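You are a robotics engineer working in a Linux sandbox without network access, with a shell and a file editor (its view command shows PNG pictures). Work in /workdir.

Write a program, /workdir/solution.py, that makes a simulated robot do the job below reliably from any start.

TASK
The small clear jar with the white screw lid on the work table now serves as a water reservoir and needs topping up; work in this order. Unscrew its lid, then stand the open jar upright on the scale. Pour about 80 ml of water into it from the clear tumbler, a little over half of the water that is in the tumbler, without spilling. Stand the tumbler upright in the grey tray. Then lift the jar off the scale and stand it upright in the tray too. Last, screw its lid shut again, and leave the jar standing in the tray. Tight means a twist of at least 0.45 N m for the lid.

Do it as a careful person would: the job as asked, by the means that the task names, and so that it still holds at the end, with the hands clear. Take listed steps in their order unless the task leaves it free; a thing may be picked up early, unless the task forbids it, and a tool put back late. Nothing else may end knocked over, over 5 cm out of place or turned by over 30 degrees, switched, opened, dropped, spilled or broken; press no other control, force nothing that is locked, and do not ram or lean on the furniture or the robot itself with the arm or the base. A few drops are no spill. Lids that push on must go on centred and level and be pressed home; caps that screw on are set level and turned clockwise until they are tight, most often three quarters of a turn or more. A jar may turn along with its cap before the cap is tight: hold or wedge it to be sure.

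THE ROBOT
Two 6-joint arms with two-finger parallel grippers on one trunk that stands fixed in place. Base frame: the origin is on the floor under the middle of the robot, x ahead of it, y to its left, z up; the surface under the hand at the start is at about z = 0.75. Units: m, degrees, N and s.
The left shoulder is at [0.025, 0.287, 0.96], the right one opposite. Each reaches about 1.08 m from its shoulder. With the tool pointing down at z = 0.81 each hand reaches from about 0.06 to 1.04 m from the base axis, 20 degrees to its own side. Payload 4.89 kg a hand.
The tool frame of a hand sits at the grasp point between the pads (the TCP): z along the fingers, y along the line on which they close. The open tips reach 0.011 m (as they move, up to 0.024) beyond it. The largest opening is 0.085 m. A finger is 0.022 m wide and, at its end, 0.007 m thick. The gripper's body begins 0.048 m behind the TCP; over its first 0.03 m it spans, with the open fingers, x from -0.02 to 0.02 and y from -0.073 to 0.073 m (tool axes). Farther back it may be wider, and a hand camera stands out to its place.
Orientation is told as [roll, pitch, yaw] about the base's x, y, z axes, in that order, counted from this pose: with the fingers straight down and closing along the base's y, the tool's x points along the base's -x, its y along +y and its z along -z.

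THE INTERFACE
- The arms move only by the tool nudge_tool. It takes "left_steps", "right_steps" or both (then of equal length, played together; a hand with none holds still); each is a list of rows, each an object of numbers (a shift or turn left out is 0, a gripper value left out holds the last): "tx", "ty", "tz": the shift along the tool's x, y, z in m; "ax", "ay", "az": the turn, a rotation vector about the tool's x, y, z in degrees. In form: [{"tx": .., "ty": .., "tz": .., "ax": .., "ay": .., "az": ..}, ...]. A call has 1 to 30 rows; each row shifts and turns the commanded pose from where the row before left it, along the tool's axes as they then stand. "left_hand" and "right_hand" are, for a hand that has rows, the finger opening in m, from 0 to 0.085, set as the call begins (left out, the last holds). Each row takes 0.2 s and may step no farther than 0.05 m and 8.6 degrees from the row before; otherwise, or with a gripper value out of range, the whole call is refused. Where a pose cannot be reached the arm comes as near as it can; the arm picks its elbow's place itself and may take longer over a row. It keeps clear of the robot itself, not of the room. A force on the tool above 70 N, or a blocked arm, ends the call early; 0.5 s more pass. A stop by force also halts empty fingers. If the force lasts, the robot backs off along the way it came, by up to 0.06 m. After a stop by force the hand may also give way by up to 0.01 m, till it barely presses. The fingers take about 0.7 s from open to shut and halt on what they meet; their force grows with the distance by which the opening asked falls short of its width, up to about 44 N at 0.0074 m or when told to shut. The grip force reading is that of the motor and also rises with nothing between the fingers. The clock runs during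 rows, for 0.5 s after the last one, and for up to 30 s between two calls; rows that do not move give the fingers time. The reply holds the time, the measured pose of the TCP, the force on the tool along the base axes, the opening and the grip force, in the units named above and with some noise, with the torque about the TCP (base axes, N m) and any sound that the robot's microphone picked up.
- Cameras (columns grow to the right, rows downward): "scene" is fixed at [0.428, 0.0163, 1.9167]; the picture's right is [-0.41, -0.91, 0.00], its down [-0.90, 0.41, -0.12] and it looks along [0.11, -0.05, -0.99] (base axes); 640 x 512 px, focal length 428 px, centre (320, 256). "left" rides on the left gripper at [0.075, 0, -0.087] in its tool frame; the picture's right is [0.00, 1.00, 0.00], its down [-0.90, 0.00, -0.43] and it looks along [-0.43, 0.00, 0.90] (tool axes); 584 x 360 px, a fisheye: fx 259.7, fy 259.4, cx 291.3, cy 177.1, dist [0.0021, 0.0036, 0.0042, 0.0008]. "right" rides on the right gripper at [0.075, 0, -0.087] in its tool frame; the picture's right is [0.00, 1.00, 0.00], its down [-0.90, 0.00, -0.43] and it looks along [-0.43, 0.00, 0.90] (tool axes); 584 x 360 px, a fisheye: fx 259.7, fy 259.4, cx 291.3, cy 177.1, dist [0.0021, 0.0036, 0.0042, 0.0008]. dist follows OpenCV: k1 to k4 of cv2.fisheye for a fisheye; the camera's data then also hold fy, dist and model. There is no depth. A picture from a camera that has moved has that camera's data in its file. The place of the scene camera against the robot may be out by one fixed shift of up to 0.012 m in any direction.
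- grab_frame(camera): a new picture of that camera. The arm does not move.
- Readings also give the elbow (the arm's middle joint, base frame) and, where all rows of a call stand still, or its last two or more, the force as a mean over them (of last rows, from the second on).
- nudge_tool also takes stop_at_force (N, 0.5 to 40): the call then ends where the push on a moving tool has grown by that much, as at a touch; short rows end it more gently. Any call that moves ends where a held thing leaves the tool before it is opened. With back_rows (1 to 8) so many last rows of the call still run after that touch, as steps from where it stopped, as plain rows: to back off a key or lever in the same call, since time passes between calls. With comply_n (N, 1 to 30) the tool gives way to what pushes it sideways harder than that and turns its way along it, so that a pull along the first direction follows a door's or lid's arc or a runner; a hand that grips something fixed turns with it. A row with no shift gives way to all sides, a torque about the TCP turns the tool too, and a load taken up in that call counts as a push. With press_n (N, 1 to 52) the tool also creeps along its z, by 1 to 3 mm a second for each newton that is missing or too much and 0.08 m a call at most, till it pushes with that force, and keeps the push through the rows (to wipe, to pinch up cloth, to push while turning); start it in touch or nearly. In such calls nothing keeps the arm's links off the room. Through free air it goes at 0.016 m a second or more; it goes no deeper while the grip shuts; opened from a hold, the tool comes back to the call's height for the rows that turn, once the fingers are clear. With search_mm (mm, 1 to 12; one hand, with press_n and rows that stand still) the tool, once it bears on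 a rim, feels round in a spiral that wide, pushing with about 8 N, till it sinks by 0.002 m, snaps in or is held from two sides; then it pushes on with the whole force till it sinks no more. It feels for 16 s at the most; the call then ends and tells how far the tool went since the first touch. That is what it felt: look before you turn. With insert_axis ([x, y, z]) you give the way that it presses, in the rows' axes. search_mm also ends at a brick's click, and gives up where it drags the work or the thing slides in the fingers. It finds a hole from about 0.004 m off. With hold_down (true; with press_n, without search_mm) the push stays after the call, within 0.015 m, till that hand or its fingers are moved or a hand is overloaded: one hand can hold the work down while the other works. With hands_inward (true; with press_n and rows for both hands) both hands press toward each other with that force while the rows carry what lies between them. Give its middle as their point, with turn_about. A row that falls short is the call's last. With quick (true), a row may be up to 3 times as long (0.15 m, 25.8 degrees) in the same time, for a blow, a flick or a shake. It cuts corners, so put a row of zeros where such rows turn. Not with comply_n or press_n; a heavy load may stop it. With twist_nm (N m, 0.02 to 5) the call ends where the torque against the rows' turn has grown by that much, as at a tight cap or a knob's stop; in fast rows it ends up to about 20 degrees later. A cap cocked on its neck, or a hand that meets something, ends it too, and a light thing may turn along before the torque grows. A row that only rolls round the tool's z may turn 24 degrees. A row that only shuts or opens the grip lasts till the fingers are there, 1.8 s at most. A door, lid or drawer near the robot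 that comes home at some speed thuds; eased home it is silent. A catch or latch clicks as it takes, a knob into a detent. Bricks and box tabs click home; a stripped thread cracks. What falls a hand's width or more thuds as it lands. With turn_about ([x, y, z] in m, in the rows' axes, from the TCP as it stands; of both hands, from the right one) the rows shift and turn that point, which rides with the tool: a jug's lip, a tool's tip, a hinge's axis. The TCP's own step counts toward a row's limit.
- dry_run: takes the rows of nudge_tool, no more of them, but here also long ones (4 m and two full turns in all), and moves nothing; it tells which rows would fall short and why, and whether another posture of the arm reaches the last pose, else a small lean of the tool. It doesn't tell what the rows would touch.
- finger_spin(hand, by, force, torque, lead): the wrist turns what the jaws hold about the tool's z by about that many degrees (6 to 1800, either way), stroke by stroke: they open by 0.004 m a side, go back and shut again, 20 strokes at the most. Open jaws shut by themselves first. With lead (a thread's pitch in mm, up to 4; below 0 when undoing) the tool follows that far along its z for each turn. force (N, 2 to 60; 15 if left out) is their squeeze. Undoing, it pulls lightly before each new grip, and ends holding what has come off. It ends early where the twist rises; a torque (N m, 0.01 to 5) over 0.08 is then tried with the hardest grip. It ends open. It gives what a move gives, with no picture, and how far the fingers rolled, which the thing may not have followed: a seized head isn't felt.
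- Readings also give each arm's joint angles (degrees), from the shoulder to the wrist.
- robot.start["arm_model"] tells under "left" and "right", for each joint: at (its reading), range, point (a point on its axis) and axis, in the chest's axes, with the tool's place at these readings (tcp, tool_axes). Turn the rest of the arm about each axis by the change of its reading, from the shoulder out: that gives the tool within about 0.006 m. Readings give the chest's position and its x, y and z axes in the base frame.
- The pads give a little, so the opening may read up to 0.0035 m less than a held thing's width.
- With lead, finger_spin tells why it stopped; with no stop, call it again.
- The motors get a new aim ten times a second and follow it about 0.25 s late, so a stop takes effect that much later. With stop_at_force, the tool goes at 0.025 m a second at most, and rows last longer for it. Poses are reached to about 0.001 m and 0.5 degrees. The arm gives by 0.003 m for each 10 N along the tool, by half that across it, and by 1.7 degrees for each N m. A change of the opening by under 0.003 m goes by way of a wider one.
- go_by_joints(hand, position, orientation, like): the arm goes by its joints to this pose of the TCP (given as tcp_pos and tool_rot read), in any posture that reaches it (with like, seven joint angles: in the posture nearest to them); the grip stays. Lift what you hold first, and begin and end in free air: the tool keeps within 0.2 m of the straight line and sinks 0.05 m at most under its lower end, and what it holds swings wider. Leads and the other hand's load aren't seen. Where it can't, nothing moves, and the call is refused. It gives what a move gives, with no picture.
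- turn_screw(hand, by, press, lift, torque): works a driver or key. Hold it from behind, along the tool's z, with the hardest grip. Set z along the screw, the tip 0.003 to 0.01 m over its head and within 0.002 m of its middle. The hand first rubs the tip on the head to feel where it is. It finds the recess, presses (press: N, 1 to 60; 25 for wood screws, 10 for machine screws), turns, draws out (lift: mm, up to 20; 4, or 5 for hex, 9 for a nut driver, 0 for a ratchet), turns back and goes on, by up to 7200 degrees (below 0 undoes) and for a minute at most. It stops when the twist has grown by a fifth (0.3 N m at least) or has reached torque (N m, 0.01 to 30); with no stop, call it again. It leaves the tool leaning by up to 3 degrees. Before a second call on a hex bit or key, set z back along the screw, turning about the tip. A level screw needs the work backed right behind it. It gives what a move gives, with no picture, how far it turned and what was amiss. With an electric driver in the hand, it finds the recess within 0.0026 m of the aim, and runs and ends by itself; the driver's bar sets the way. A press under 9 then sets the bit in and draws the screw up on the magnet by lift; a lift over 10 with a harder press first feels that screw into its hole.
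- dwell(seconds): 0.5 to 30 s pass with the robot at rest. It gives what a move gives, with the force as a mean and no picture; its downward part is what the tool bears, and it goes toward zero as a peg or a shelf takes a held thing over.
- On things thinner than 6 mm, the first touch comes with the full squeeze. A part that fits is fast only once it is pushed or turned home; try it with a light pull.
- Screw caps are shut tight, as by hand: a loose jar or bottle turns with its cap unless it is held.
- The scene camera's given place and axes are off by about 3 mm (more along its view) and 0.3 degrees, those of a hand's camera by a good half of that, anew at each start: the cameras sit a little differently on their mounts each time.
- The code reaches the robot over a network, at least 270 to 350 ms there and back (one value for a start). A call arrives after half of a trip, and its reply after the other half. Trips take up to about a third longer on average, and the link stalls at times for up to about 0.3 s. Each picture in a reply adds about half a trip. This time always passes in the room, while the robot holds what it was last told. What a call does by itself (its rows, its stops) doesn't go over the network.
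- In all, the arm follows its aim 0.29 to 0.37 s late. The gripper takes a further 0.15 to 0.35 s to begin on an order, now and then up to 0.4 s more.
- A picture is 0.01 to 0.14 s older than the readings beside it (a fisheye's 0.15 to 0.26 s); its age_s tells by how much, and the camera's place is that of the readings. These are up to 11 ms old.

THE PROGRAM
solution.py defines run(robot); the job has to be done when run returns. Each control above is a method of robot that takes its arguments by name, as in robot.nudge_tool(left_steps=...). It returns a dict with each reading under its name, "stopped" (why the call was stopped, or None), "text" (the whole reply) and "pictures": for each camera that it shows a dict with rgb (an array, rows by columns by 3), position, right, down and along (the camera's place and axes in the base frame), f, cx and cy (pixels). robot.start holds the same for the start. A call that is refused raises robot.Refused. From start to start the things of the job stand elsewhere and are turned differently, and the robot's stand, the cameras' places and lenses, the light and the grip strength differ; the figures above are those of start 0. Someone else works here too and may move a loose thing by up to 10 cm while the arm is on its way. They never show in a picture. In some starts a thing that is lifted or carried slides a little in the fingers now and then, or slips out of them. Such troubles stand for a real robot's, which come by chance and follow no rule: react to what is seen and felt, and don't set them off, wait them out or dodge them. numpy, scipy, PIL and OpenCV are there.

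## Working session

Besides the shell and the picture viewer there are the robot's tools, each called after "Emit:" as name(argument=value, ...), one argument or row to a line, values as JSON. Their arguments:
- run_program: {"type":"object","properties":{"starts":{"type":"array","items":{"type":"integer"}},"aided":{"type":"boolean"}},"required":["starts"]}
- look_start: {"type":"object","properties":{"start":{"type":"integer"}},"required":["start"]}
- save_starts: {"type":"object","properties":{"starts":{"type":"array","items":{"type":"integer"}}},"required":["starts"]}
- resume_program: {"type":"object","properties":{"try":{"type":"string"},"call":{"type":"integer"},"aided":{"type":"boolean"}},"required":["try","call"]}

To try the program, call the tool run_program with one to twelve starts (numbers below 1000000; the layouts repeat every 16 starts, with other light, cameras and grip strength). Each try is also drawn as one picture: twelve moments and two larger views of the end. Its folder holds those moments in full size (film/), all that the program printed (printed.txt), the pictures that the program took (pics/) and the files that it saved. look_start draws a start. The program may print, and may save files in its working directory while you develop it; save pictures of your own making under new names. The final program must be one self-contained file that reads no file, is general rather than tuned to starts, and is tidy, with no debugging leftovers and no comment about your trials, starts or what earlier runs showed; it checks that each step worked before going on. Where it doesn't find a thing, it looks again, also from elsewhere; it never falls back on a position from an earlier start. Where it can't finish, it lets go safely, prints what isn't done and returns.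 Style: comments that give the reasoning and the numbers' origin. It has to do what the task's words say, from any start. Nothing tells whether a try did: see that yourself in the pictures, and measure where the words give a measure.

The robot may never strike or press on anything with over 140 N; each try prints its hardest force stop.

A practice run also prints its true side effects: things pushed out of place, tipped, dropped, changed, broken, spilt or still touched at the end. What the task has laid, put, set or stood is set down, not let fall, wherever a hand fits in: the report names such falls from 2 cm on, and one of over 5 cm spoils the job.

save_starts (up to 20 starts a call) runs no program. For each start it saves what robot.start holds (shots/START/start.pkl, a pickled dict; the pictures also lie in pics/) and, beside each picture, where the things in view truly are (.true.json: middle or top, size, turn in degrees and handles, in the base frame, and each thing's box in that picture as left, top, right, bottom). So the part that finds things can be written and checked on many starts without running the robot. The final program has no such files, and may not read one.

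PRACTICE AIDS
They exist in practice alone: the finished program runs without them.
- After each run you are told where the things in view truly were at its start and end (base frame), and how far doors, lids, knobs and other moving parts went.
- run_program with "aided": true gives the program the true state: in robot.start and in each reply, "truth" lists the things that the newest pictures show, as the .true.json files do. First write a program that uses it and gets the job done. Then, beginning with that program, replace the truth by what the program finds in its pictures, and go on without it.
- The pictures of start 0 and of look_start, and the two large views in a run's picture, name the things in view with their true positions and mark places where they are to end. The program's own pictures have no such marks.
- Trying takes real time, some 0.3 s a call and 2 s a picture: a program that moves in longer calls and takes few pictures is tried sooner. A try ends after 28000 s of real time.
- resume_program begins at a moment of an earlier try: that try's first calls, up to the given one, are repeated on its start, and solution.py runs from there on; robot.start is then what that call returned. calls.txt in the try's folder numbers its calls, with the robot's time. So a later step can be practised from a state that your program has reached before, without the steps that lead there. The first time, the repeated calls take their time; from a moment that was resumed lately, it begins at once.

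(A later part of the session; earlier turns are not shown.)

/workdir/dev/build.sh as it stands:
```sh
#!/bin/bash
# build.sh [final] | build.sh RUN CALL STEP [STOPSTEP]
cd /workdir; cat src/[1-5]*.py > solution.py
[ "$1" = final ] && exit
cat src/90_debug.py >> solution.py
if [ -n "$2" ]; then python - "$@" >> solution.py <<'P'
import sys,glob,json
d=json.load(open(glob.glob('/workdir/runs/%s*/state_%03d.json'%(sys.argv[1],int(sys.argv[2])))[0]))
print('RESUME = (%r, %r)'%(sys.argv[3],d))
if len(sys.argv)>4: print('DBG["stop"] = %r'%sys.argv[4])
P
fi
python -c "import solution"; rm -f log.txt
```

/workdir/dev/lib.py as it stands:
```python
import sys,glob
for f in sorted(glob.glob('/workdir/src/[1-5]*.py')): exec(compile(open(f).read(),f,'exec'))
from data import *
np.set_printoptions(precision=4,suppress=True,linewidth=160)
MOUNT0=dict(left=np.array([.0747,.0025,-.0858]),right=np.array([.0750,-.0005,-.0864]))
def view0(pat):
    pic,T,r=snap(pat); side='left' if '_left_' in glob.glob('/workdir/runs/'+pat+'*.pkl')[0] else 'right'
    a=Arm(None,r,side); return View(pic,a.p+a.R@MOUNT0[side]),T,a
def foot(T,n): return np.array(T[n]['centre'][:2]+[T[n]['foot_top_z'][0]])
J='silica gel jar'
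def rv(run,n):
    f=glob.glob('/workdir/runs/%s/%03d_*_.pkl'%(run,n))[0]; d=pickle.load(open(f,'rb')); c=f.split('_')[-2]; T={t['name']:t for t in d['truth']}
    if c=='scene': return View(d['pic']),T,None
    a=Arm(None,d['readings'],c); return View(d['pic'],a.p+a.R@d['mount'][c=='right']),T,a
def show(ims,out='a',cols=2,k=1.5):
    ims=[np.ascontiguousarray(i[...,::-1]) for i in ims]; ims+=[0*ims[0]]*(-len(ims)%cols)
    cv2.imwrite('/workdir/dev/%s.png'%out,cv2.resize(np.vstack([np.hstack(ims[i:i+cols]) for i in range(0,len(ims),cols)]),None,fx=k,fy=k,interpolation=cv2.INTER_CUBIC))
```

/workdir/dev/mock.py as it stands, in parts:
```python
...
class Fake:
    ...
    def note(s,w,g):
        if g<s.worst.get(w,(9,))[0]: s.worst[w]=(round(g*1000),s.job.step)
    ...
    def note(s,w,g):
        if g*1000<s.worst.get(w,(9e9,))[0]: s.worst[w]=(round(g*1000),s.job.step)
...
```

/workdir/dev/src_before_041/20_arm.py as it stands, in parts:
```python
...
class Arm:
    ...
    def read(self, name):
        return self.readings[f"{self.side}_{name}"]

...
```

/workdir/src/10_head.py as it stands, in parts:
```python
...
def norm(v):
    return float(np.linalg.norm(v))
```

```bash
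cd /workdir; bash dev/build.sh; cd dev; (timeout 550 python gen.py plain 0 16 2>&1 | tail -20)
```

```text
0 [0.05, 0.0] [0.49, -0.45] [0.39, 0.25] [1.01, 0.17, 5.51] ::  0 0 418s [8, 103, 39, 101, 32, 43, 79, 13] cpu 17 113 40 high 0.04 ['j1', (0, -115, 60), 't45', 't16', 'j1', (25, -65, 15), 'l25'] {} [] ['Done.']
1 [0.0, 0.0] [0.49, -0.01] [0.45, 0.15] [0.93, 0.2, 0.92] ::  1 1 326s [8, 73, 35, 61, 31, 43, 63, 13] cpu 20 87 35 high 0.04 ['j1', (0, -115, 60), 't16', 'j1', (0, -115, 60), 'l0'] {} [] ['Done.']
2 [0.05, -0.05] [0.5, -0.07] [0.42, 0.12] [1.0, 0.05, -10.68] ::  2 2 357s [8, 75, 36, 64, 33, 42, 85, 12] cpu 16 99 35 high 0.04 ['j1', (0, -115, 60), 't16', 'j1', (25, -55, 5), 'l25'] {} [] ['Done.']
3 [0.05, -0.05] [0.54, -0.26] [0.43, 0.17] [0.98, 0.09, 0.4] ::  3 3 343s [8, 78, 38, 63, 32, 42, 69, 12] cpu 15 91 35 high 0.04 ['j1', (0, -115, 60), 't16', 'j1', (25, -70, 20), 'l25'] {} [] ['Done.']
4 [0.05, 0.05] [0.57, 0.12] [0.41, 0.22] [0.99, 0.26, -7.81] ::  4 4 340s [8, 77, 32, 66, 33, 42, 70, 13] cpu 11 91 35 high 0.04 ['j1', (0, -115, 60), 't16', 'j1', (15, -90, 30), 'l15'] {} [] ['Done.']
5 [0.05, 0.05] [0.53, -0.2] [0.4, 0.02] [1.01, 0.23, -6.37] ::  5 5 370s [8, 89, 40, 68, 33, 43, 78, 13] cpu 12 98 35 high 0.04 ['j7', (0, -85, 60), 't16', 'j1', (15, -65, 20), 'l15'] {'arms': (5, 'open_jar')} [] ['Done.']
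6 [0.0, 0.0] [0.46, -0.27] [0.44, 0.32] [0.95, 0.18, -4.08] ::  6 6 351s [8, 89, 41, 61, 32, 43, 64, 13] cpu 20 92 35 high 0.04 ['j7', (0, -85, 55), 't16', 'j1', (0, -115, 60), 'l0'] {} [] ['Done.']
7 [0.05, 0.0] [0.55, -0.3] [0.47, 0.04] [0.99, 0.16, 1.28] ::  7 7 349s [8, 79, 40, 64, 32, 43, 71, 13] cpu 17 91 35 high 0.04 ['j1', (0, -115, 60), 't16', 'j1', (25, -75, 20), 'l25'] {} [] ['Done.']
8 [0.05, -0.05] [0.73, -0.34] [0.61, 0.22] [0.99, 0.09, -3.05] ::  8 8 356s [8, 101, 35, 54, 32, 43, 70, 12] cpu 17 97 36 high 0.04 ['j1', (0, -115, 60), 't16', 'j1', (25, -70, 20), 'l25'] {} [] ['Done.']
9 [0.0, 0.05] [0.44, -0.09] [0.56, 0.26] [0.96, 0.27, 10.04] ::  9 9 352s [8, 86, 42, 55, 32, 44, 72, 13] cpu 15 96 35 high 0.04 ['j7', (0, -70, 60), 't16', 'j1', (15, -95, 30), 'l15'] {'arms': (5, 'open_jar')} [] ['Done.']
10 [0.05, 0.05] [0.47, 0.04] [0.43, 0.19] [0.98, 0.24, 8.2] :: 10 10 342s [8, 76, 37, 65, 31, 42, 70, 13] cpu 13 91 35 high 0.04 ['j1', (0, -115, 60), 't16', 'j1', (15, -70, 30), 'l15'] {} [] ['Done.']
11 [-0.05, -0.05] [0.51, -0.32] [0.43, 0.15] [0.89, 0.04, 6.91] :: 11 11 342s [8, 90, 38, 58, 32, 43, 62, 12] cpu 17 91 35 high 0.04 ['j7', (0, -95, 45), 't16', 'j1', (15, -110, 35), 'l15'] {} [] ['Done.']
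12 [0.0, -0.05] [0.43, -0.15] [0.37, 0.23] [0.96, 0.02, 1.0] :: 12 12 389s [8, 87, 39, 97, 33, 43, 71, 12] cpu 17 107 39 high 0.04 ['j7', (0, -70, 60), 't45', 't16', 'j1', (25, -75, 20), 'l25'] {} [] ['Done.']
13 [0.05, 0.05] [0.54, 0.03] [0.5, 0.19] [0.98, 0.26, -0.05] :: 13 13 339s [8, 75, 35, 61, 32, 42, 73, 13] cpu 13 91 35 high 0.04 ['j1', (0, -115, 60), 't16', 'j1', (15, -85, 30), 'l15'] {} [] ['Done.']
14 [-0.05, 0.05] [0.48, -0.0] [0.49, 0.17] [0.9, 0.25, -10.47] :: 14 14 329s [8, 76, 36, 58, 32, 43, 64, 13] cpu 20 88 35 high 0.04 ['j1', (0, -115, 60), 't16', 'j1', (0, -115, 60), 'l0'] {} [] ['Done.']
15 [0.05, 0.05] [0.67, -0.23] [0.4, 0.21] [0.98, 0.24, -3.71] :: 15 15 347s [8, 77, 38, 67, 32, 42, 70, 13] cpu 14 91 35 high 0.04 ['j1', (0, -115, 60), 't16', 'j1', (15, -85, 30), 'l15'] {} [] ['Done.']
```

```bash
cd /workdir; cat dev/mock.py | sed -n 1,130p; cat dev/gen.py
```

```text
from lib import *
import lib,time,traceback
class Refused(Exception): pass
class Fake:
    Refused=Refused
    def __init__(s,start,T,rng,move,slip):
        s.start=start; s.r={k:v for k,v in start.items() if k!='pictures'}; s.rng=rng; s.t=0; s.calls=0; s.pics=0
        s.A={k:Arm(None,s.r,k) for k in('left','right')}
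        s.pose={k:(a.p,a.R) for k,a in s.A.items()}; s.flip=dict(left=False,right=False)
        s.foot=dict(jar=at(T[J]['centre'],TABLE),tumbler=at(T['tumbler']['centre'],TABLE)); s.foot['lid']=s.foot['jar']+LID_SHUT*UP
        t=T['print tray']; s.tray=np.r_[t['top'][:2],(t['yaw']+180)%180-90]; s.scale=np.r_[T['kitchen scale pan']['top'][:2],0]-[.018,0,0]
        s.held=dict(left=None,right=None); s.thread=265; s.on=True; s.toMove=set(move); s.slip=slip; s.worst={}; s.events=[]; s.poured=0; s.high=0
    def floor(s,n,f):
        if n=='lid' and norm((f-s.foot['jar'])[:2])<.02: return s.foot['jar'][2]+LID_LOOSE-PITCH*max(s.thread,0)/360
        return s.job.footing(f)[2]
    def pub(s,k):
        p,R=s.pose[k]; s.r[k+'_tcp_pos']=list(p); s.r[k+'_tool_rot']=list(Rotation.from_matrix(R@POINTING_DOWN).as_euler('xyz',degrees=True))
        q=s.A[k].solve(p,R,s.flip[k])
        if q is None or (q[0]<RANGES[:,0]).any() or (q[0]>RANGES[:,1]).any(): raise RuntimeError('unreachable %s %s %s'%(k,p,q and q[0]))
        s.r[k+'_joint angles']=list(np.insert(q[0],2,0))
    def note(s,w,g):
        if g<s.worst.get(w,(9,))[0]: s.worst[w]=(round(g*1000),s.job.step)
    def check(s,k):
        sh={j:a.present_shape() for j,a in s.A.items()}
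        s.note('arms',gap(sh['left'],sh['right'])) if True else 0
        M=dict(jar=(JAR_R,JAR_H),tumbler=(TUMBLER_R,TUMBLER_H),lid=(LID_R,LID_H))
        B={n:placed(upright_balls(*M[n]),f) for n,f in s.foot.items()}
        for n in B:
            if norm((s.foot[n]-s.pose[k][0])[:2])>.069 and not(n=='jar' and s.held[k]=='tumbler' and s.job.step=='pour'):
                g=gap(sh[k],B[n])
                if g*1000<s.worst.get(n,(9e9,))[0]: s.worst[n]=(round(g*1000),s.job.step)
        if s.held[k] in('jar','tumbler') and s.job.step!='pour': s.high=max(s.high,s.foot[s.held[k]][2]-TABLE)
    def note(s,w,g):
        if g*1000<s.worst.get(w,(9e9,))[0]: s.worst[w]=(round(g*1000),s.job.step)
    def nudge_tool(s,stop_at_force=None,twist_nm=None,**kw):
        k='left' if 'left_steps' in kw else 'right'; rows=kw[k+'_steps']; stopped=None; s.calls+=1; s.t+=.85
        assert 1<=len(rows)<=30,len(rows)
        if k+'_hand' in kw:
            w=kw[k+'_hand']; s.t+=.9; s.held[k]=None
            if w==0:
                for t in(s.job.jar,s.job.tumbler,s.job.lid):
                    if t.arm.side==k and norm(t.grip_point(s.foot[t.name],s.pose[k][1])-s.pose[k][0])<.006:
                        w=t.width; s.held[k]=t.name; s.rel=getattr(s,'rel',{}); s.rel[k]=(s.foot[t.name]-s.pose[k][0])@s.pose[k][1]
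            s.r[k+'_width']=w
        for r in rows:
            d=np.array([r.get(c,0) for c in('tx','ty','tz')]); a=np.array([r.get(c,0) for c in('ax','ay','az')])
            assert norm(d)<=.05 and norm(a)<=8.6,(norm(d),norm(a))
            s.t+=max(.2,norm(d)/.025 if stop_at_force else 0)
            p,R=s.pose[k]; s.pose[k]=p+R@d,R@turn(a,1); n=s.held[k]
            if n:
                f=s.pose[k][0]+s.pose[k][1]@s.rel[k]
                if n=='lid' and s.on:
                    s.thread-=(R@a)[2]
                    if s.thread>0 and (R@d)[2]>0 and stop_at_force: s.pose[k]=p,R; stopped='pull'; break
                    if f[2]>s.foot['jar'][2]+.116:
                        assert s.thread<=0,'lid torn off'; s.on=False
                    tw=max(0,(s.thread-243)*.03) if (R@a)[2]<0 else 0; s.r[k+'_ft_torque']=[0,0,tw]
                    if twist_nm and tw>twist_nm: stopped='twist'
                elif f[2]<s.floor(n,f)-.0005:
                    assert stop_at_force,'rammed %s %s'%(n,f)
                    s.pose[k]=s.pose[k][0]+(s.floor(n,f)-f[2])*UP,s.pose[k][1]; f[2]=s.floor(n,f); stopped='touch'
                    if n=='lid' and f[2]>.85: s.on=True; s.thread=0
                if n=='jar' and s.on: s.foot['lid']=s.foot['lid']+f-s.foot['jar']
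                s.foot[n]=f
                if n=='tumbler' and s.job.tumbler.seat and (s.pose[k][1]@s.job.tumbler.seat[1])[2]<.45: s.poured=79
                if s.slip and getattr(s.job,n).seat and .02<f[2]-s.floor(n,f)<.05 and s.rng.random()<.02 and not s.poured==-1 and (s.pose[k][1]@getattr(s.job,n).seat[1])[2]>.99:
                    s.slip-=1; dz=(s.floor(n,f)-f[2])*UP; s.foot[n]=f+dz; s.held[k]=None; s.r[k+'_width']=0.; stopped='left'; s.events.append('slip %s@%s'%(n,s.job.step))
                    if n=='jar' and s.on: s.foot['lid']=s.foot['lid']+dz
                    if n=='lid' and s.foot[n][2]>.85: s.on=True; s.thread=0
            for m in list(s.toMove):
                if norm(s.pose[k][0]-s.foot[m]-.05*UP)<s.trig and k==('right' if m=='jar' else 'left') and s.flip[k]:
                    for _ in range(100):
                        f=s.foot[m]+s.rng.uniform(.04,.1)*heading(s.rng.uniform(0,360)); o=s.foot['jar' if m!='jar' else 'tumbler']
                        if f[0]>.345 and f[1]<s.scale[1]+.25 and norm(f-o)>.11 and norm(f-s.foot['lid'])>.09 and (np.abs((f-s.scale)[:2])>SCALE_HALF+.045).any() and gap(s.A[k].present_shape(),placed(upright_balls(.04,.12),f))>.01:
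                            if m=='jar': s.foot['lid']=s.foot['lid']+f-s.foot[m]
                            s.foot[m]=f; s.events.append('moved %s %s'%(m,np.round(f[:2],2))); break
                    s.toMove.remove(m)
            s.pub(k); s.check(k)
            if stopped: break
        s.pub(k); return dict(s.r,stopped=stopped)
    def go_by_joints(s,hand,position,orientation,like):
        s.t+=4.3; s.calls+=1; s.flip[hand]=like[5]<0; s.pose[hand]=np.array(position),Rotation.from_euler('xyz',orientation,degrees=True).as_matrix()@POINTING_DOWN; s.pub(hand); return dict(s.r,stopped=None)
    def dwell(s,seconds):
        s.t+=1.9; s.calls+=1
        for k in ('left','right'):
            n=s.held[k]; s.r[k+'_mean force']=[0,0,-2.0 if n and s.foot[n][2]>s.floor(n,s.foot[n])+.001 else 0]
        return dict(s.r,stopped=None)
    def grab_frame(s,camera): s.t+=1.1; s.pics+=1; return dict(pictures={camera:None})
class MJ(Job):
    step=''
    def attempt(s,step): s.step=step.__name__; t=s.robot.t; Job.attempt(s,step); s.times.append(round(s.robot.t-t))
    def survey(s):
        F=s.robot; s.flats={TRAY:F.tray,SCALE:F.scale}; s.jar.foot=F.foot['jar'].copy(); s.tumbler.foot=F.foot['tumbler'].copy(); s.bare=s.B; F.t+=8
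        for a in s.arms: a.mount=np.zeros(3)
    def sight(s,t,v):
        f=s.robot.foot[t.name]; ok=norm(f-t.foot)<.125 and f[2]<.8
        if ok: t.foot=s.footing(f)
        return ok
    def hunt_for(s,t,r,v=None):
        if s.robot.foot[t.name][2]>.8: raise Trouble('hunt')
        t.foot=s.footing(s.robot.foot[t.name]); s.robot.events.append('hunt')
    def check_scene(s): s.robot.t+=2;s.robot.pics+=1
    def check_seat(s,t): t.arm.look(); return True
    def sight_tray(s,v): pass
    def lid_on_jar(s): s.right.look(); return s.robot.foot['lid'].copy() if s.robot.on else None
    def choose_grip(s,t,sl):
        R=Job.choose_grip(s,t,sl); s.plans.append(t.name[0]+str(t.slant)); return R
    def planned_strokes(s,*a):
        r=Job.planned_strokes(s,*a); s.plans.append(r); return r
lib.View=lambda *a:None
BARE=pickle.load(open('bare.pkl','rb'))
def one(n,st,T,seed,move,slip):
    rng=np.random.default_rng(seed); F=Fake(st,T,rng,move,slip); F.trig=rng.uniform(.15,.3); j=MJ(F); F.job=j; j.B=BARE[n]; j.times=[]; j.plans=[]
    lib.read_display=lambda v,p:184+F.poured; out=[]; lib.print=lambda *a:out.append(' '.join(map(str,a)))
    t=time.time()
    try: j.run()
    except Exception as e: out.append('EXC '+j.step+' '+traceback.format_exc()[-250:])
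    out=[o for o in out if not o.startswith('Poured 79')]
    print(n.rjust(2),seed,'%3.0fs'%F.t,j.times,'cpu %.0f'%(time.time()-t),F.calls,F.pics,'high %.2f'%F.high,j.plans,{k:v for k,v in F.worst.items() if v[0]<6},F.events,out,flush=True)
if __name__=='__main__':
    mode=sys.argv[1]; part=int(sys.argv[2])
    for n,st,T in shots():
        if (int(n)%2==part and len(sys.argv)<5 and (int(n)<16 or mode!='plain')) or n in sys.argv[4:]:
            one(n,st,T,int(sys.argv[3])*100+int(n),['jar','tumbler'] if 'move' in mode else [],2 if 'slip' in mode else 0)
from mock import *
import mock
S=list(shots())[:16]
CL=[((.688,-.407),.09,.03),((.66,-.52),.06,.04),((.64,-.182),.02,.02),((.66,-.13),.02,.02),((.688,-.175),.02,.02),((.7,.26),.05,.025),((.71,.06),.109,.084),((.835,-.14),.04,.06)]
def free(p,m): return all(norm(np.maximum(np.abs(np.array(p)-c)-[a,b],0))>m for c,a,b in CL)
def layout(seed):
    r=np.random.default_rng(seed); o=r.choice([-.05,0,.05],2)
    while 1:
        j=r.uniform([.35,-.47],[.68,.08]); t=r.uniform([.34,-.05],[.62,.32])
        if norm(j-t)>.115 and free(j,.048) and free(t,.05) and j[0]+o[0]>.35 and t[0]+o[0]>.345 and (j-t)[1]<0.02: break
    y=np.r_[r.uniform([.93,.07],[.96,.24]),r.uniform(-12,12)]
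    T={J:dict(centre=list(j+o)),'tumbler':dict(centre=list(t+o)),'print tray':dict(top=list(y[:2]+o),yaw=y[2]-90),'kitchen scale pan':dict(top=list(o+[.728,.06]))}
    g=grid(np.arange(.38,.63,.02),np.arange(-.26,.35,.02))
    B=np.array([p for p in g if free(p-o,.062) and norm(p-o-j)>.115 and norm(p-o-t)>.11 and p[0]-o[0]>.375 and p[1]-o[1]<.31])
    return T,B,(o,j+o,t+o,np.r_[y[:2]+o,y[2]])
if __name__=='__main__':
    for seed in (range(int(sys.argv[2]),int(sys.argv[3])) if sys.argv[2]!='l' else map(int,sys.argv[3:])):
        T,B,d=layout(seed); mock.BARE[str(seed)]=B
        print(seed,*[np.round(v,2).tolist() for v in d],end=' :: ')
        one(str(seed),S[seed%16][1],T,seed,['jar','tumbler'] if 'move' in sys.argv[1] else [],2 if 'slip' in sys.argv[1] else 0)
```

```bash
cd /workdir; bash dev/build.sh 041_start72003 54 jar_to_scale; tail -2 solution.py | cut -c1-200
```

```text
    DBG['job'] = Job(Spy(robot)); DBG['job'].run(); log('end')
RESUME = ('jar_to_scale', {'n': 54, 'flats': [[0.93188, 0.22338, -4.725], [0.71038, 0.05813, 0.075]], 'mounts': [[0.0763, 0.00264, -0.08651], [0.07628, 0.00131, -0.08881]], 'bare': [[0.38, -0.16], [0.
```

Emit:
resume_program(
  try="041_start72003",
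  call=59,
)

```text
start 72003: the program ran to its end; ended at 458 s after 111 calls; force stops 0; side effects: none; picture: runs/042_start72003/film.png
truly, at the start (base frame, m): silica gel jar middle [0.434, -0.3, 0.809], turned -170.0 degrees; kitchen scale pan top [0.728, 0.06, 0.768], turned -90.0 degrees; tumbler middle [0.48, 0.128, 0.796], turned -138.0 degrees; print tray top [0.933, 0.224, 0.753], turned -95.0 degrees; lid middle [0.434, -0.3, 0.864], turned -170.0 degrees; hex key middle [0.7, 0.26, 0.752], turned -10.0 degrees; kitchen scale middle [0.71, 0.06, 0.759], turned -90.0 degrees; kitchen scale tare button middle [0.624, 0.005, 0.769], slid to -0.0 (shut 0.0, open 0.002); printed gear middle [0.64, -0.182, 0.759], turned -56.0 degrees; printed gear middle [0.66, -0.13, 0.759], turned -90.0 degrees; printed gear middle [0.688, -0.175, 0.759], turned -73.0 degrees
truly, at the end (base frame, m): silica gel jar middle [0.9, 0.193, 0.813], turned -75.0 degrees; kitchen scale pan top [0.728, 0.06, 0.768], turned -90.0 degrees; tumbler middle [0.92, 0.299, 0.8], turned -141.0 degrees; print tray top [0.933, 0.224, 0.753], turned -95.0 degrees; sanding block middle [0.66, -0.52, 0.765], turned 5.0 degrees; pliers middle [0.688, -0.408, 0.758], turned -20.0 degrees; marker pen middle [0.645, -0.66, 0.759], turned -78.0 degrees; sponge middle [0.835, -0.535, 0.766]; scrap cup middle [0.79, -0.67, 0.783], turned -90.0 degrees; printed gear middle [0.64, -0.182, 0.759], turned -56.0 degrees; printed gear middle [0.688, -0.175, 0.759], turned -73.0 degrees; support scrap middle [0.807, -0.67, 0.76], turned -10.0 degrees; printed gear middle [0.66, -0.13, 0.759], turned -90.0 degrees; rubber stamp middle [0.65, -0.8, 0.789], turned -90.0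 degrees
truly, parts that move: kitchen scale tare button slides from 0 (shut) to 2 (open) mm: -0 at the start, -0 to -0 on the way, -0 at the end
The scale could not be read; the water was measured by the tilt alone.
Done.
```

```bash
cd /workdir; sed -n '1,/===== tumbler_to/p' runs/042_start72003/log.txt | grep -v PIC | cut -c1-175; cd dev; ls ../runs/042_start72003/*.pkl | tr '\n' ' '
```

```text
[ 54   0.0] ===== jar_to_scale
[ 55 174.4]   R 3  p [0.6051, -0.0288, 0.8669] w 0.0653 F [-1.2, -0.9, 2.9] Tz 0.02  
[ 56 176.3] dwell {'left_contact_force': [-0.4, -0.3, 0.3], 'left_mean force': [-0.13, 0.12, -0.02], 'right_contact_force': [-0.4, -0.9, 2.8], 'right_mean force': [-0.76, -0.5
[ 57 176.3] search_held (0.29, 'foot', [0.5956, -0.033, 0.7642], 'shift', [-0.0138, -0.0063, -0.0244]) cpu 0.1
[ 58 179.7]   R 4  p [0.6062, -0.0276, 0.8958] w 0.0535 F [-0.2, 0.2, -2.0] Tz 0.01  
[ 59 181.7] dwell {'left_contact_force': [-0.9, -0.9, -0.2], 'left_mean force': [-0.13, -0.23, -0.03], 'right_contact_force': [-1.1, 0.0, -1.9], 'right_mean force': [-0.18, -0
[ 60 189.7]   R 13 {'stop_at_force': 0.5} p [0.7372, 0.0618, 0.8915] w 0.0535 F [-0.1, -0.2, -1.7] Tz 0.04  
[ 61 191.6] dwell {'left_contact_force': [0.5, 0.3, -0.2], 'left_mean force': [-0.14, 0.05, 0.03], 'right_contact_force': [0.3, 0.4, -2.0], 'right_mean force': [0.08, -0.02, -
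[ 62 193.4]   R 6 {'stop_at_force': 5} p [0.7378, 0.0624, 0.8853] w 0.0535 F [1.0, -0.4, 1.6] Tz 0.01 STOP stopped in row 5 (right hand): the force on the tool changed by as m
[ 63 193.4] search_held (0.21, 'foot', [0.7354, 0.0612, 0.763], 'shift', [0.0072, 0.0037, -0.0196]) cpu 0.1
[ 64 196.1]   R 1 {'right_hand': 0.085} p [0.7366, 0.062, 0.8853] w 0.0851 F [0.4, -0.1, 0.2] Tz 0.01  
[ 65 198.6]   R 7  p [0.6745, 0.0298, 0.8996] w 0.0851 F [0.3, 0.5, -0.5] Tz -0.03  
[ 66 198.6] sight ('jar', True, [0.7391, 0.0647, 0.768], [(0.47, [0.7391, 0.0647]), (0.47, [0.739, 0.0646])]) cpu 0.6
[ 66 198.6] ===== pour
[ 67 204.6]   R 18  p [0.6186, -0.4508, 1.0512] w 0.0851 F [0.1, -0.2, -0.5] Tz 0.0  
[ 67 204.6] choose_grip ('tumbler', 16, -177) cpu 0.3
[ 68 209.1]   L 15  p [0.4079, 0.1219, 0.9012] w 0.0853 F [-0.4, 0.5, -0.1] Tz 0.0  
[ 69 209.1] sight ('tumbler', True, [0.4804, 0.1289, 0.75], [(0.48, [0.4804, 0.1289]), (0.48, [0.4804, 0.1289])]) cpu 0.6
[ 70 212.3]   L 5  p [0.4064, 0.1258, 0.8175] w 0.0853 F [-0.1, 0.0, 0.1] Tz 0.06  
[ 71 212.3] sight ('tumbler', True, [0.4812, 0.1283, 0.75], [(0.38, [0.4812, 0.1283]), (0.38, [0.4813, 0.1282])]) cpu 0.6
[ 72 216.4]   L 9  p [0.4795, 0.1281, 0.8019] w 0.0853 F [0.3, 1.0, 0.4] Tz 0.0  
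[ 73 216.4] sight ('tumbler', True, [0.4802, 0.128, 0.75], [(0.41, [0.4802, 0.128]), (0.41, [0.4802, 0.1279])]) cpu 0.6
[ 74 219.1]   L 2  p [0.4783, 0.1278, 0.8019] w 0.0853 F [-0.8, 0.2, -0.8] Tz 0.03  
[ 75 221.6]   L 1 {'left_hand': 0.0} p [0.4781, 0.128, 0.802] w 0.0763 F [-0.8, 0.4, 0.0] Tz 0.05  
[ 76 221.6] check_scene ([[0.9319, 0.2234, -4.725], [0.7104, 0.0581, 0.075]], [(0.38, [0.7394, 0.0591]), (0.38, [0.7397, 0.0591]), (0.05, [0.452, 0.2393]), (0.18, [0.3783, 0.2
[ 77 225.8]   L 5  p [0.4771, 0.1287, 0.8404] w 0.0763 F [0.5, 0.0, -4.1] Tz 0.01  
[ 78 227.6] dwell {'left_contact_force': [1.5, -0.4, -3.8], 'left_mean force': [0.02, 0.03, -4.05], 'right_contact_force': [-0.7, -0.7, -0.2], 'right_mean force': [-0.08, -0.3
[ 79 240.1]   L 20 {'stop_at_force': 0.5} p [0.7238, 0.2066, 0.8412] w 0.0763 F [-0.5, 0.5, -4.4] Tz -0.02  
[ 80 242.0] dwell {'left_contact_force': [-1.0, 0.1, -4.8], 'left_mean force': [0.03, 0.23, -3.82], 'right_contact_force': [0.9, 0.5, -0.1], 'right_mean force': [-0.13, -0.03,
[ 81 247.5]   R 21  p [0.5997, 0.0284, 0.8144] w 0.0851 F [0.1, 0.2, -0.1] Tz 0.0  
[ 83 250.6]   R 5  p [0.5921, 0.035, 0.8145] w 0.0851 F [0.3, 0.5, -0.5] Tz -0.01  
[ 85 254.0]   R 7  p [0.6076, 0.0214, 0.8149] w 0.0851 F [0.1, -0.3, 0.9] Tz 0.0  
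[ 86 254.0] weigh None cpu 1.6
[ 87 254.0] sight ('jar', True, [0.7389, 0.0648, 0.768], [(0.52, [0.7389, 0.0648]), (0.52, [0.739, 0.0648])]) cpu 0.6
[ 88 254.0] search_held (0.33, 'foot', [0.7255, 0.2056, 0.7896], 'shift', [-0.0004, 0.0003, 0.0006]) cpu 0.1
[ 89 261.6]   L 18  p [0.7324, 0.1257, 0.9146] w 0.0763 F [0.6, -0.6, -3.9] Tz 0.05  
[ 90 265.4]   L 13  p [0.7326, 0.1251, 0.9152] w 0.0763 F [0.4, -0.1, -2.9] Tz -0.04  
[ 91 267.6]   R 5  p [0.5988, 0.0279, 0.815] w 0.0851 F [-0.3, 0.6, 0.4] Tz 0.01  
[ 93 270.8]   R 5  p [0.5913, 0.0351, 0.8149] w 0.0851 F [-0.3, 0.1, -1.1] Tz 0.02  
[ 95 274.2]   R 7  p [0.6083, 0.0212, 0.8152] w 0.0851 F [-0.1, -0.2, 0.3] Tz 0.0  
[ 96 274.2] weigh None cpu 1.5
[ 96 274.2] PRINT The scale could not be read; the water was measured by the tilt alone.
[ 97 280.4]   L 21  p [0.7267, 0.2052, 0.8392] w 0.0763 F [-0.3, -0.5, -3.7] Tz 0.04  
[ 97 280.4] ===== tumbler_to_tray
../runs/042_start72003/057_right_.pkl ../runs/042_start72003/063_right_.pkl ../runs/042_start72003/066_right_.pkl ../runs/042_start72003/069_left_.pkl ../runs/042_start72003/071_left_.pkl ../runs/042_start72003/073_left_.pkl ../runs/042_start72003/076_scene_.pkl ../runs/042_start72003/082_right_.pkl ../runs/042_start72003/084_right_.pkl ../runs/042_start72003/086_right_.pkl ../runs/042_start72003/087_right_.pkl ../runs/042_start72003/088_left_.pkl ../runs/042_start72003/092_right_.pkl ../runs/042_start72003/094_right_.pkl ../runs/042_start72003/096_right_.pkl ../runs/042_start72003/098_scene_.pkl ../runs/042_start72003/103_left_.pkl ../runs/042_start72003/109_left_.pkl ../runs/042_start72003/111_scene_.pkl ../runs/042_start72003/115_right_.pkl ../runs/042_start72003/117_right_.pkl ../runs/042_start72003/119_right_.pkl ../runs/042_start72003/121_scene_.pkl ../runs/042_start72003/129_right_.pkl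 ../runs/042_start72003/130_scene_.pkl ../runs/042_start72003/131_right_.pkl ../runs/042_start72003/133_left_.pkl ../runs/042_start72003/135_left_.pkl ../runs/042_start72003/137_left_.pkl ../runs/042_start72003/139_right_.pkl ../runs/042_start72003/142_left_.pkl ../runs/042_start72003/143_right_.pkl ../runs/042_start72003/160_right_.pkl ../runs/042_start72003/163_right_.pkl ../runs/042_start72003/165_scene_.pkl 
```

```bash
cd /workdir; bash dev/build.sh; cd dev; python - <<'E'
s=open('mock.py').read()
s=s.replace("""        if s.held[k] in('jar','tumbler') and s.job.step!='pour'""","""        if s.held[k]:
            n=s.held[k]; r=M[n][0]; c=s.scale[:2]
            s.note('button',norm(s.foot[n][:2]-c-[-.086,-.055])-r-.009)
            s.note('gears',min(norm(s.foot[n][:2]-c-g) for g in ([-.07,-.242],[-.05,-.19],[-.022,-.235]))-r-.018)
        if s.held[k] in('jar','tumbler') and s.job.step!='pour'""")
open('mock.py','w').write(s)
E
for k in 0 1 2 3; do (timeout 560 python gen.py plain $((k*10)) $((k*10+10)) > g$k.txt 2>&1 &) ; done; sleep 240; cat g[0-3].txt | sed 's/\[8, .*high/ high/' | cut -c1-230; nproc
```

```text
0 [0.05, 0.0] [0.49, -0.45] [0.39, 0.25] [1.01, 0.17, 5.51] ::  0 0 418s  high 0.04 ['j1', (0, -115, 60), 't45', 't16', 'j1', (25, -65, 15), 'l25'] {} [] ['Done.']
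1 [0.0, 0.0] [0.49, -0.01] [0.45, 0.15] [0.93, 0.2, 0.92] ::  1 1 326s  high 0.04 ['j1', (0, -115, 60), 't16', 'j1', (0, -115, 60), 'l0'] {} [] ['Done.']
2 [0.05, -0.05] [0.5, -0.07] [0.42, 0.12] [1.0, 0.05, -10.68] ::  2 2 357s  high 0.04 ['j1', (0, -115, 60), 't16', 'j1', (25, -55, 5), 'l25'] {} [] ['Done.']
3 [0.05, -0.05] [0.54, -0.26] [0.43, 0.17] [0.98, 0.09, 0.4] ::  3 3 343s  high 0.04 ['j1', (0, -115, 60), 't16', 'j1', (25, -70, 20), 'l25'] {'gears': (-30, 'jar_to_scale')} [] ['Done.']
4 [0.05, 0.05] [0.57, 0.12] [0.41, 0.22] [0.99, 0.26, -7.81] ::  4 4 340s  high 0.04 ['j1', (0, -115, 60), 't16', 'j1', (15, -90, 30), 'l15'] {} [] ['Done.']
5 [0.05, 0.05] [0.53, -0.2] [0.4, 0.02] [1.01, 0.23, -6.37] ::  5 5 370s  high 0.04 ['j7', (0, -85, 60), 't16', 'j1', (15, -65, 20), 'l15'] {'arms': (5, 'open_jar'), 'gears': (-30, 'jar_to_scale')} [] ['Done.']
10 [0.05, 0.05] [0.47, 0.04] [0.43, 0.19] [0.98, 0.24, 8.2] :: 10 10 342s  high 0.04 ['j1', (0, -115, 60), 't16', 'j1', (15, -70, 30), 'l15'] {} [] ['Done.']
11 [-0.05, -0.05] [0.51, -0.32] [0.43, 0.15] [0.89, 0.04, 6.91] :: 11 11 342s  high 0.04 ['j7', (0, -95, 45), 't16', 'j1', (15, -110, 35), 'l15'] {'gears': (-42, 'jar_to_scale')} [] ['Done.']
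12 [0.0, -0.05] [0.43, -0.15] [0.37, 0.23] [0.96, 0.02, 1.0] :: 12 12 389s  high 0.04 ['j7', (0, -70, 60), 't45', 't16', 'j1', (25, -75, 20), 'l25'] {} [] ['Done.']
13 [0.05, 0.05] [0.54, 0.03] [0.5, 0.19] [0.98, 0.26, -0.05] :: 13 13 339s  high 0.04 ['j1', (0, -115, 60), 't16', 'j1', (15, -85, 30), 'l15'] {} [] ['Done.']
14 [-0.05, 0.05] [0.48, -0.0] [0.49, 0.17] [0.9, 0.25, -10.47] :: 14 14 329s  high 0.04 ['j1', (0, -115, 60), 't16', 'j1', (0, -115, 60), 'l0'] {'gears': (-8, 'jar_to_scale')} [] ['Done.']
15 [0.05, 0.05] [0.67, -0.23] [0.4, 0.21] [0.98, 0.24, -3.71] :: 15 15 347s  high 0.04 ['j1', (0, -115, 60), 't16', 'j1', (15, -85, 30), 'l15'] {'gears': (-36, 'jar_to_scale')} [] ['Done.']
20 [0.05, -0.05] [0.55, -0.45] [0.54, 0.05] [0.98, 0.04, 11.67] :: 20 20 384s  high 0.04 ['j1', (0, -115, 60), 't16', 'j1', (25, -50, 0), 'l25'] {} [] ['Done.']
21 [-0.05, 0.05] [0.37, 0.05] [0.49, 0.08] [0.89, 0.28, -3.83] :: 21 21 335s  high 0.04 ['j1', (0, -115, 60), 't16', 'j1', (0, -115, 60), 'l0'] {'gears': (-3, 'jar_to_scale')} [] ['Done.']
22 [0.05, 0.0] [0.47, -0.42] [0.57, 0.12] [1.01, 0.21, 8.09] :: 22 22 271s  high 0.04 ['j7', (0, -70, 60), 't16', 'j1'] {'gears': (-17, 'jar_to_scale')} [] ['Stopped: there is no room to set the jar down. Not done: stand the jar i
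23 [-0.05, 0.05] [0.46, -0.19] [0.39, 0.02] [0.89, 0.17, -2.66] :: 23 23 348s  high 0.04 ['j7', (0, -75, 60), 't16', 'j1', (0, -115, 60), 'l0'] {'gears': (-35, 'jar_to_scale')} [] ['Done.']
24 [0.0, -0.05] [0.48, -0.2] [0.48, 0.11] [0.95, 0.17, -9.93] :: 24 24 345s  high 0.04 ['j7', (0, -80, 60), 't16', 'j1', (0, -115, 60), 'l0'] {} [] ['Done.']
30 [-0.05, -0.05] [0.44, -0.47] [0.46, 0.19] [0.91, 0.08, -9.37] :: 30 30 366s  high 0.04 ['j7', (0, -75, 60), 't16', 'j1', (0, -115, 60), 'l0'] {} [] ['Done.']
31 [0.0, 0.05] [0.37, -0.05] [0.47, 0.25] [0.93, 0.13, -7.76] :: 31 31 343s  high 0.04 ['j7', (0, -45, 60), 't16', 'j1', (0, -115, 60), 'l0'] {} [] ['Done.']
32 [0.05, -0.05] [0.59, -0.31] [0.48, 0.15] [1.01, 0.18, 4.11] :: 32 32 369s  high 0.04 ['j1', (0, -115, 60), 't16', 'j1', (25, -60, 15), 'l25'] {} [] ['Done.']
33 [0.05, 0.0] [0.59, 0.03] [0.46, 0.17] [0.99, 0.2, 1.03] :: 33 33 333s  high 0.04 ['j1', (0, -115, 60), 't16', 'j1', (15, -65, 30), 'l15'] {} [] ['Done.']
34 [-0.05, -0.05] [0.4, -0.15] [0.47, 0.01] [0.9, 0.02, 8.53] :: 34 34 347s  high 0.04 ['j7', (0, -60, 60), 't16', 'j1', (15, -95, 35), 'l15'] {} [] ['Done.']
2
```

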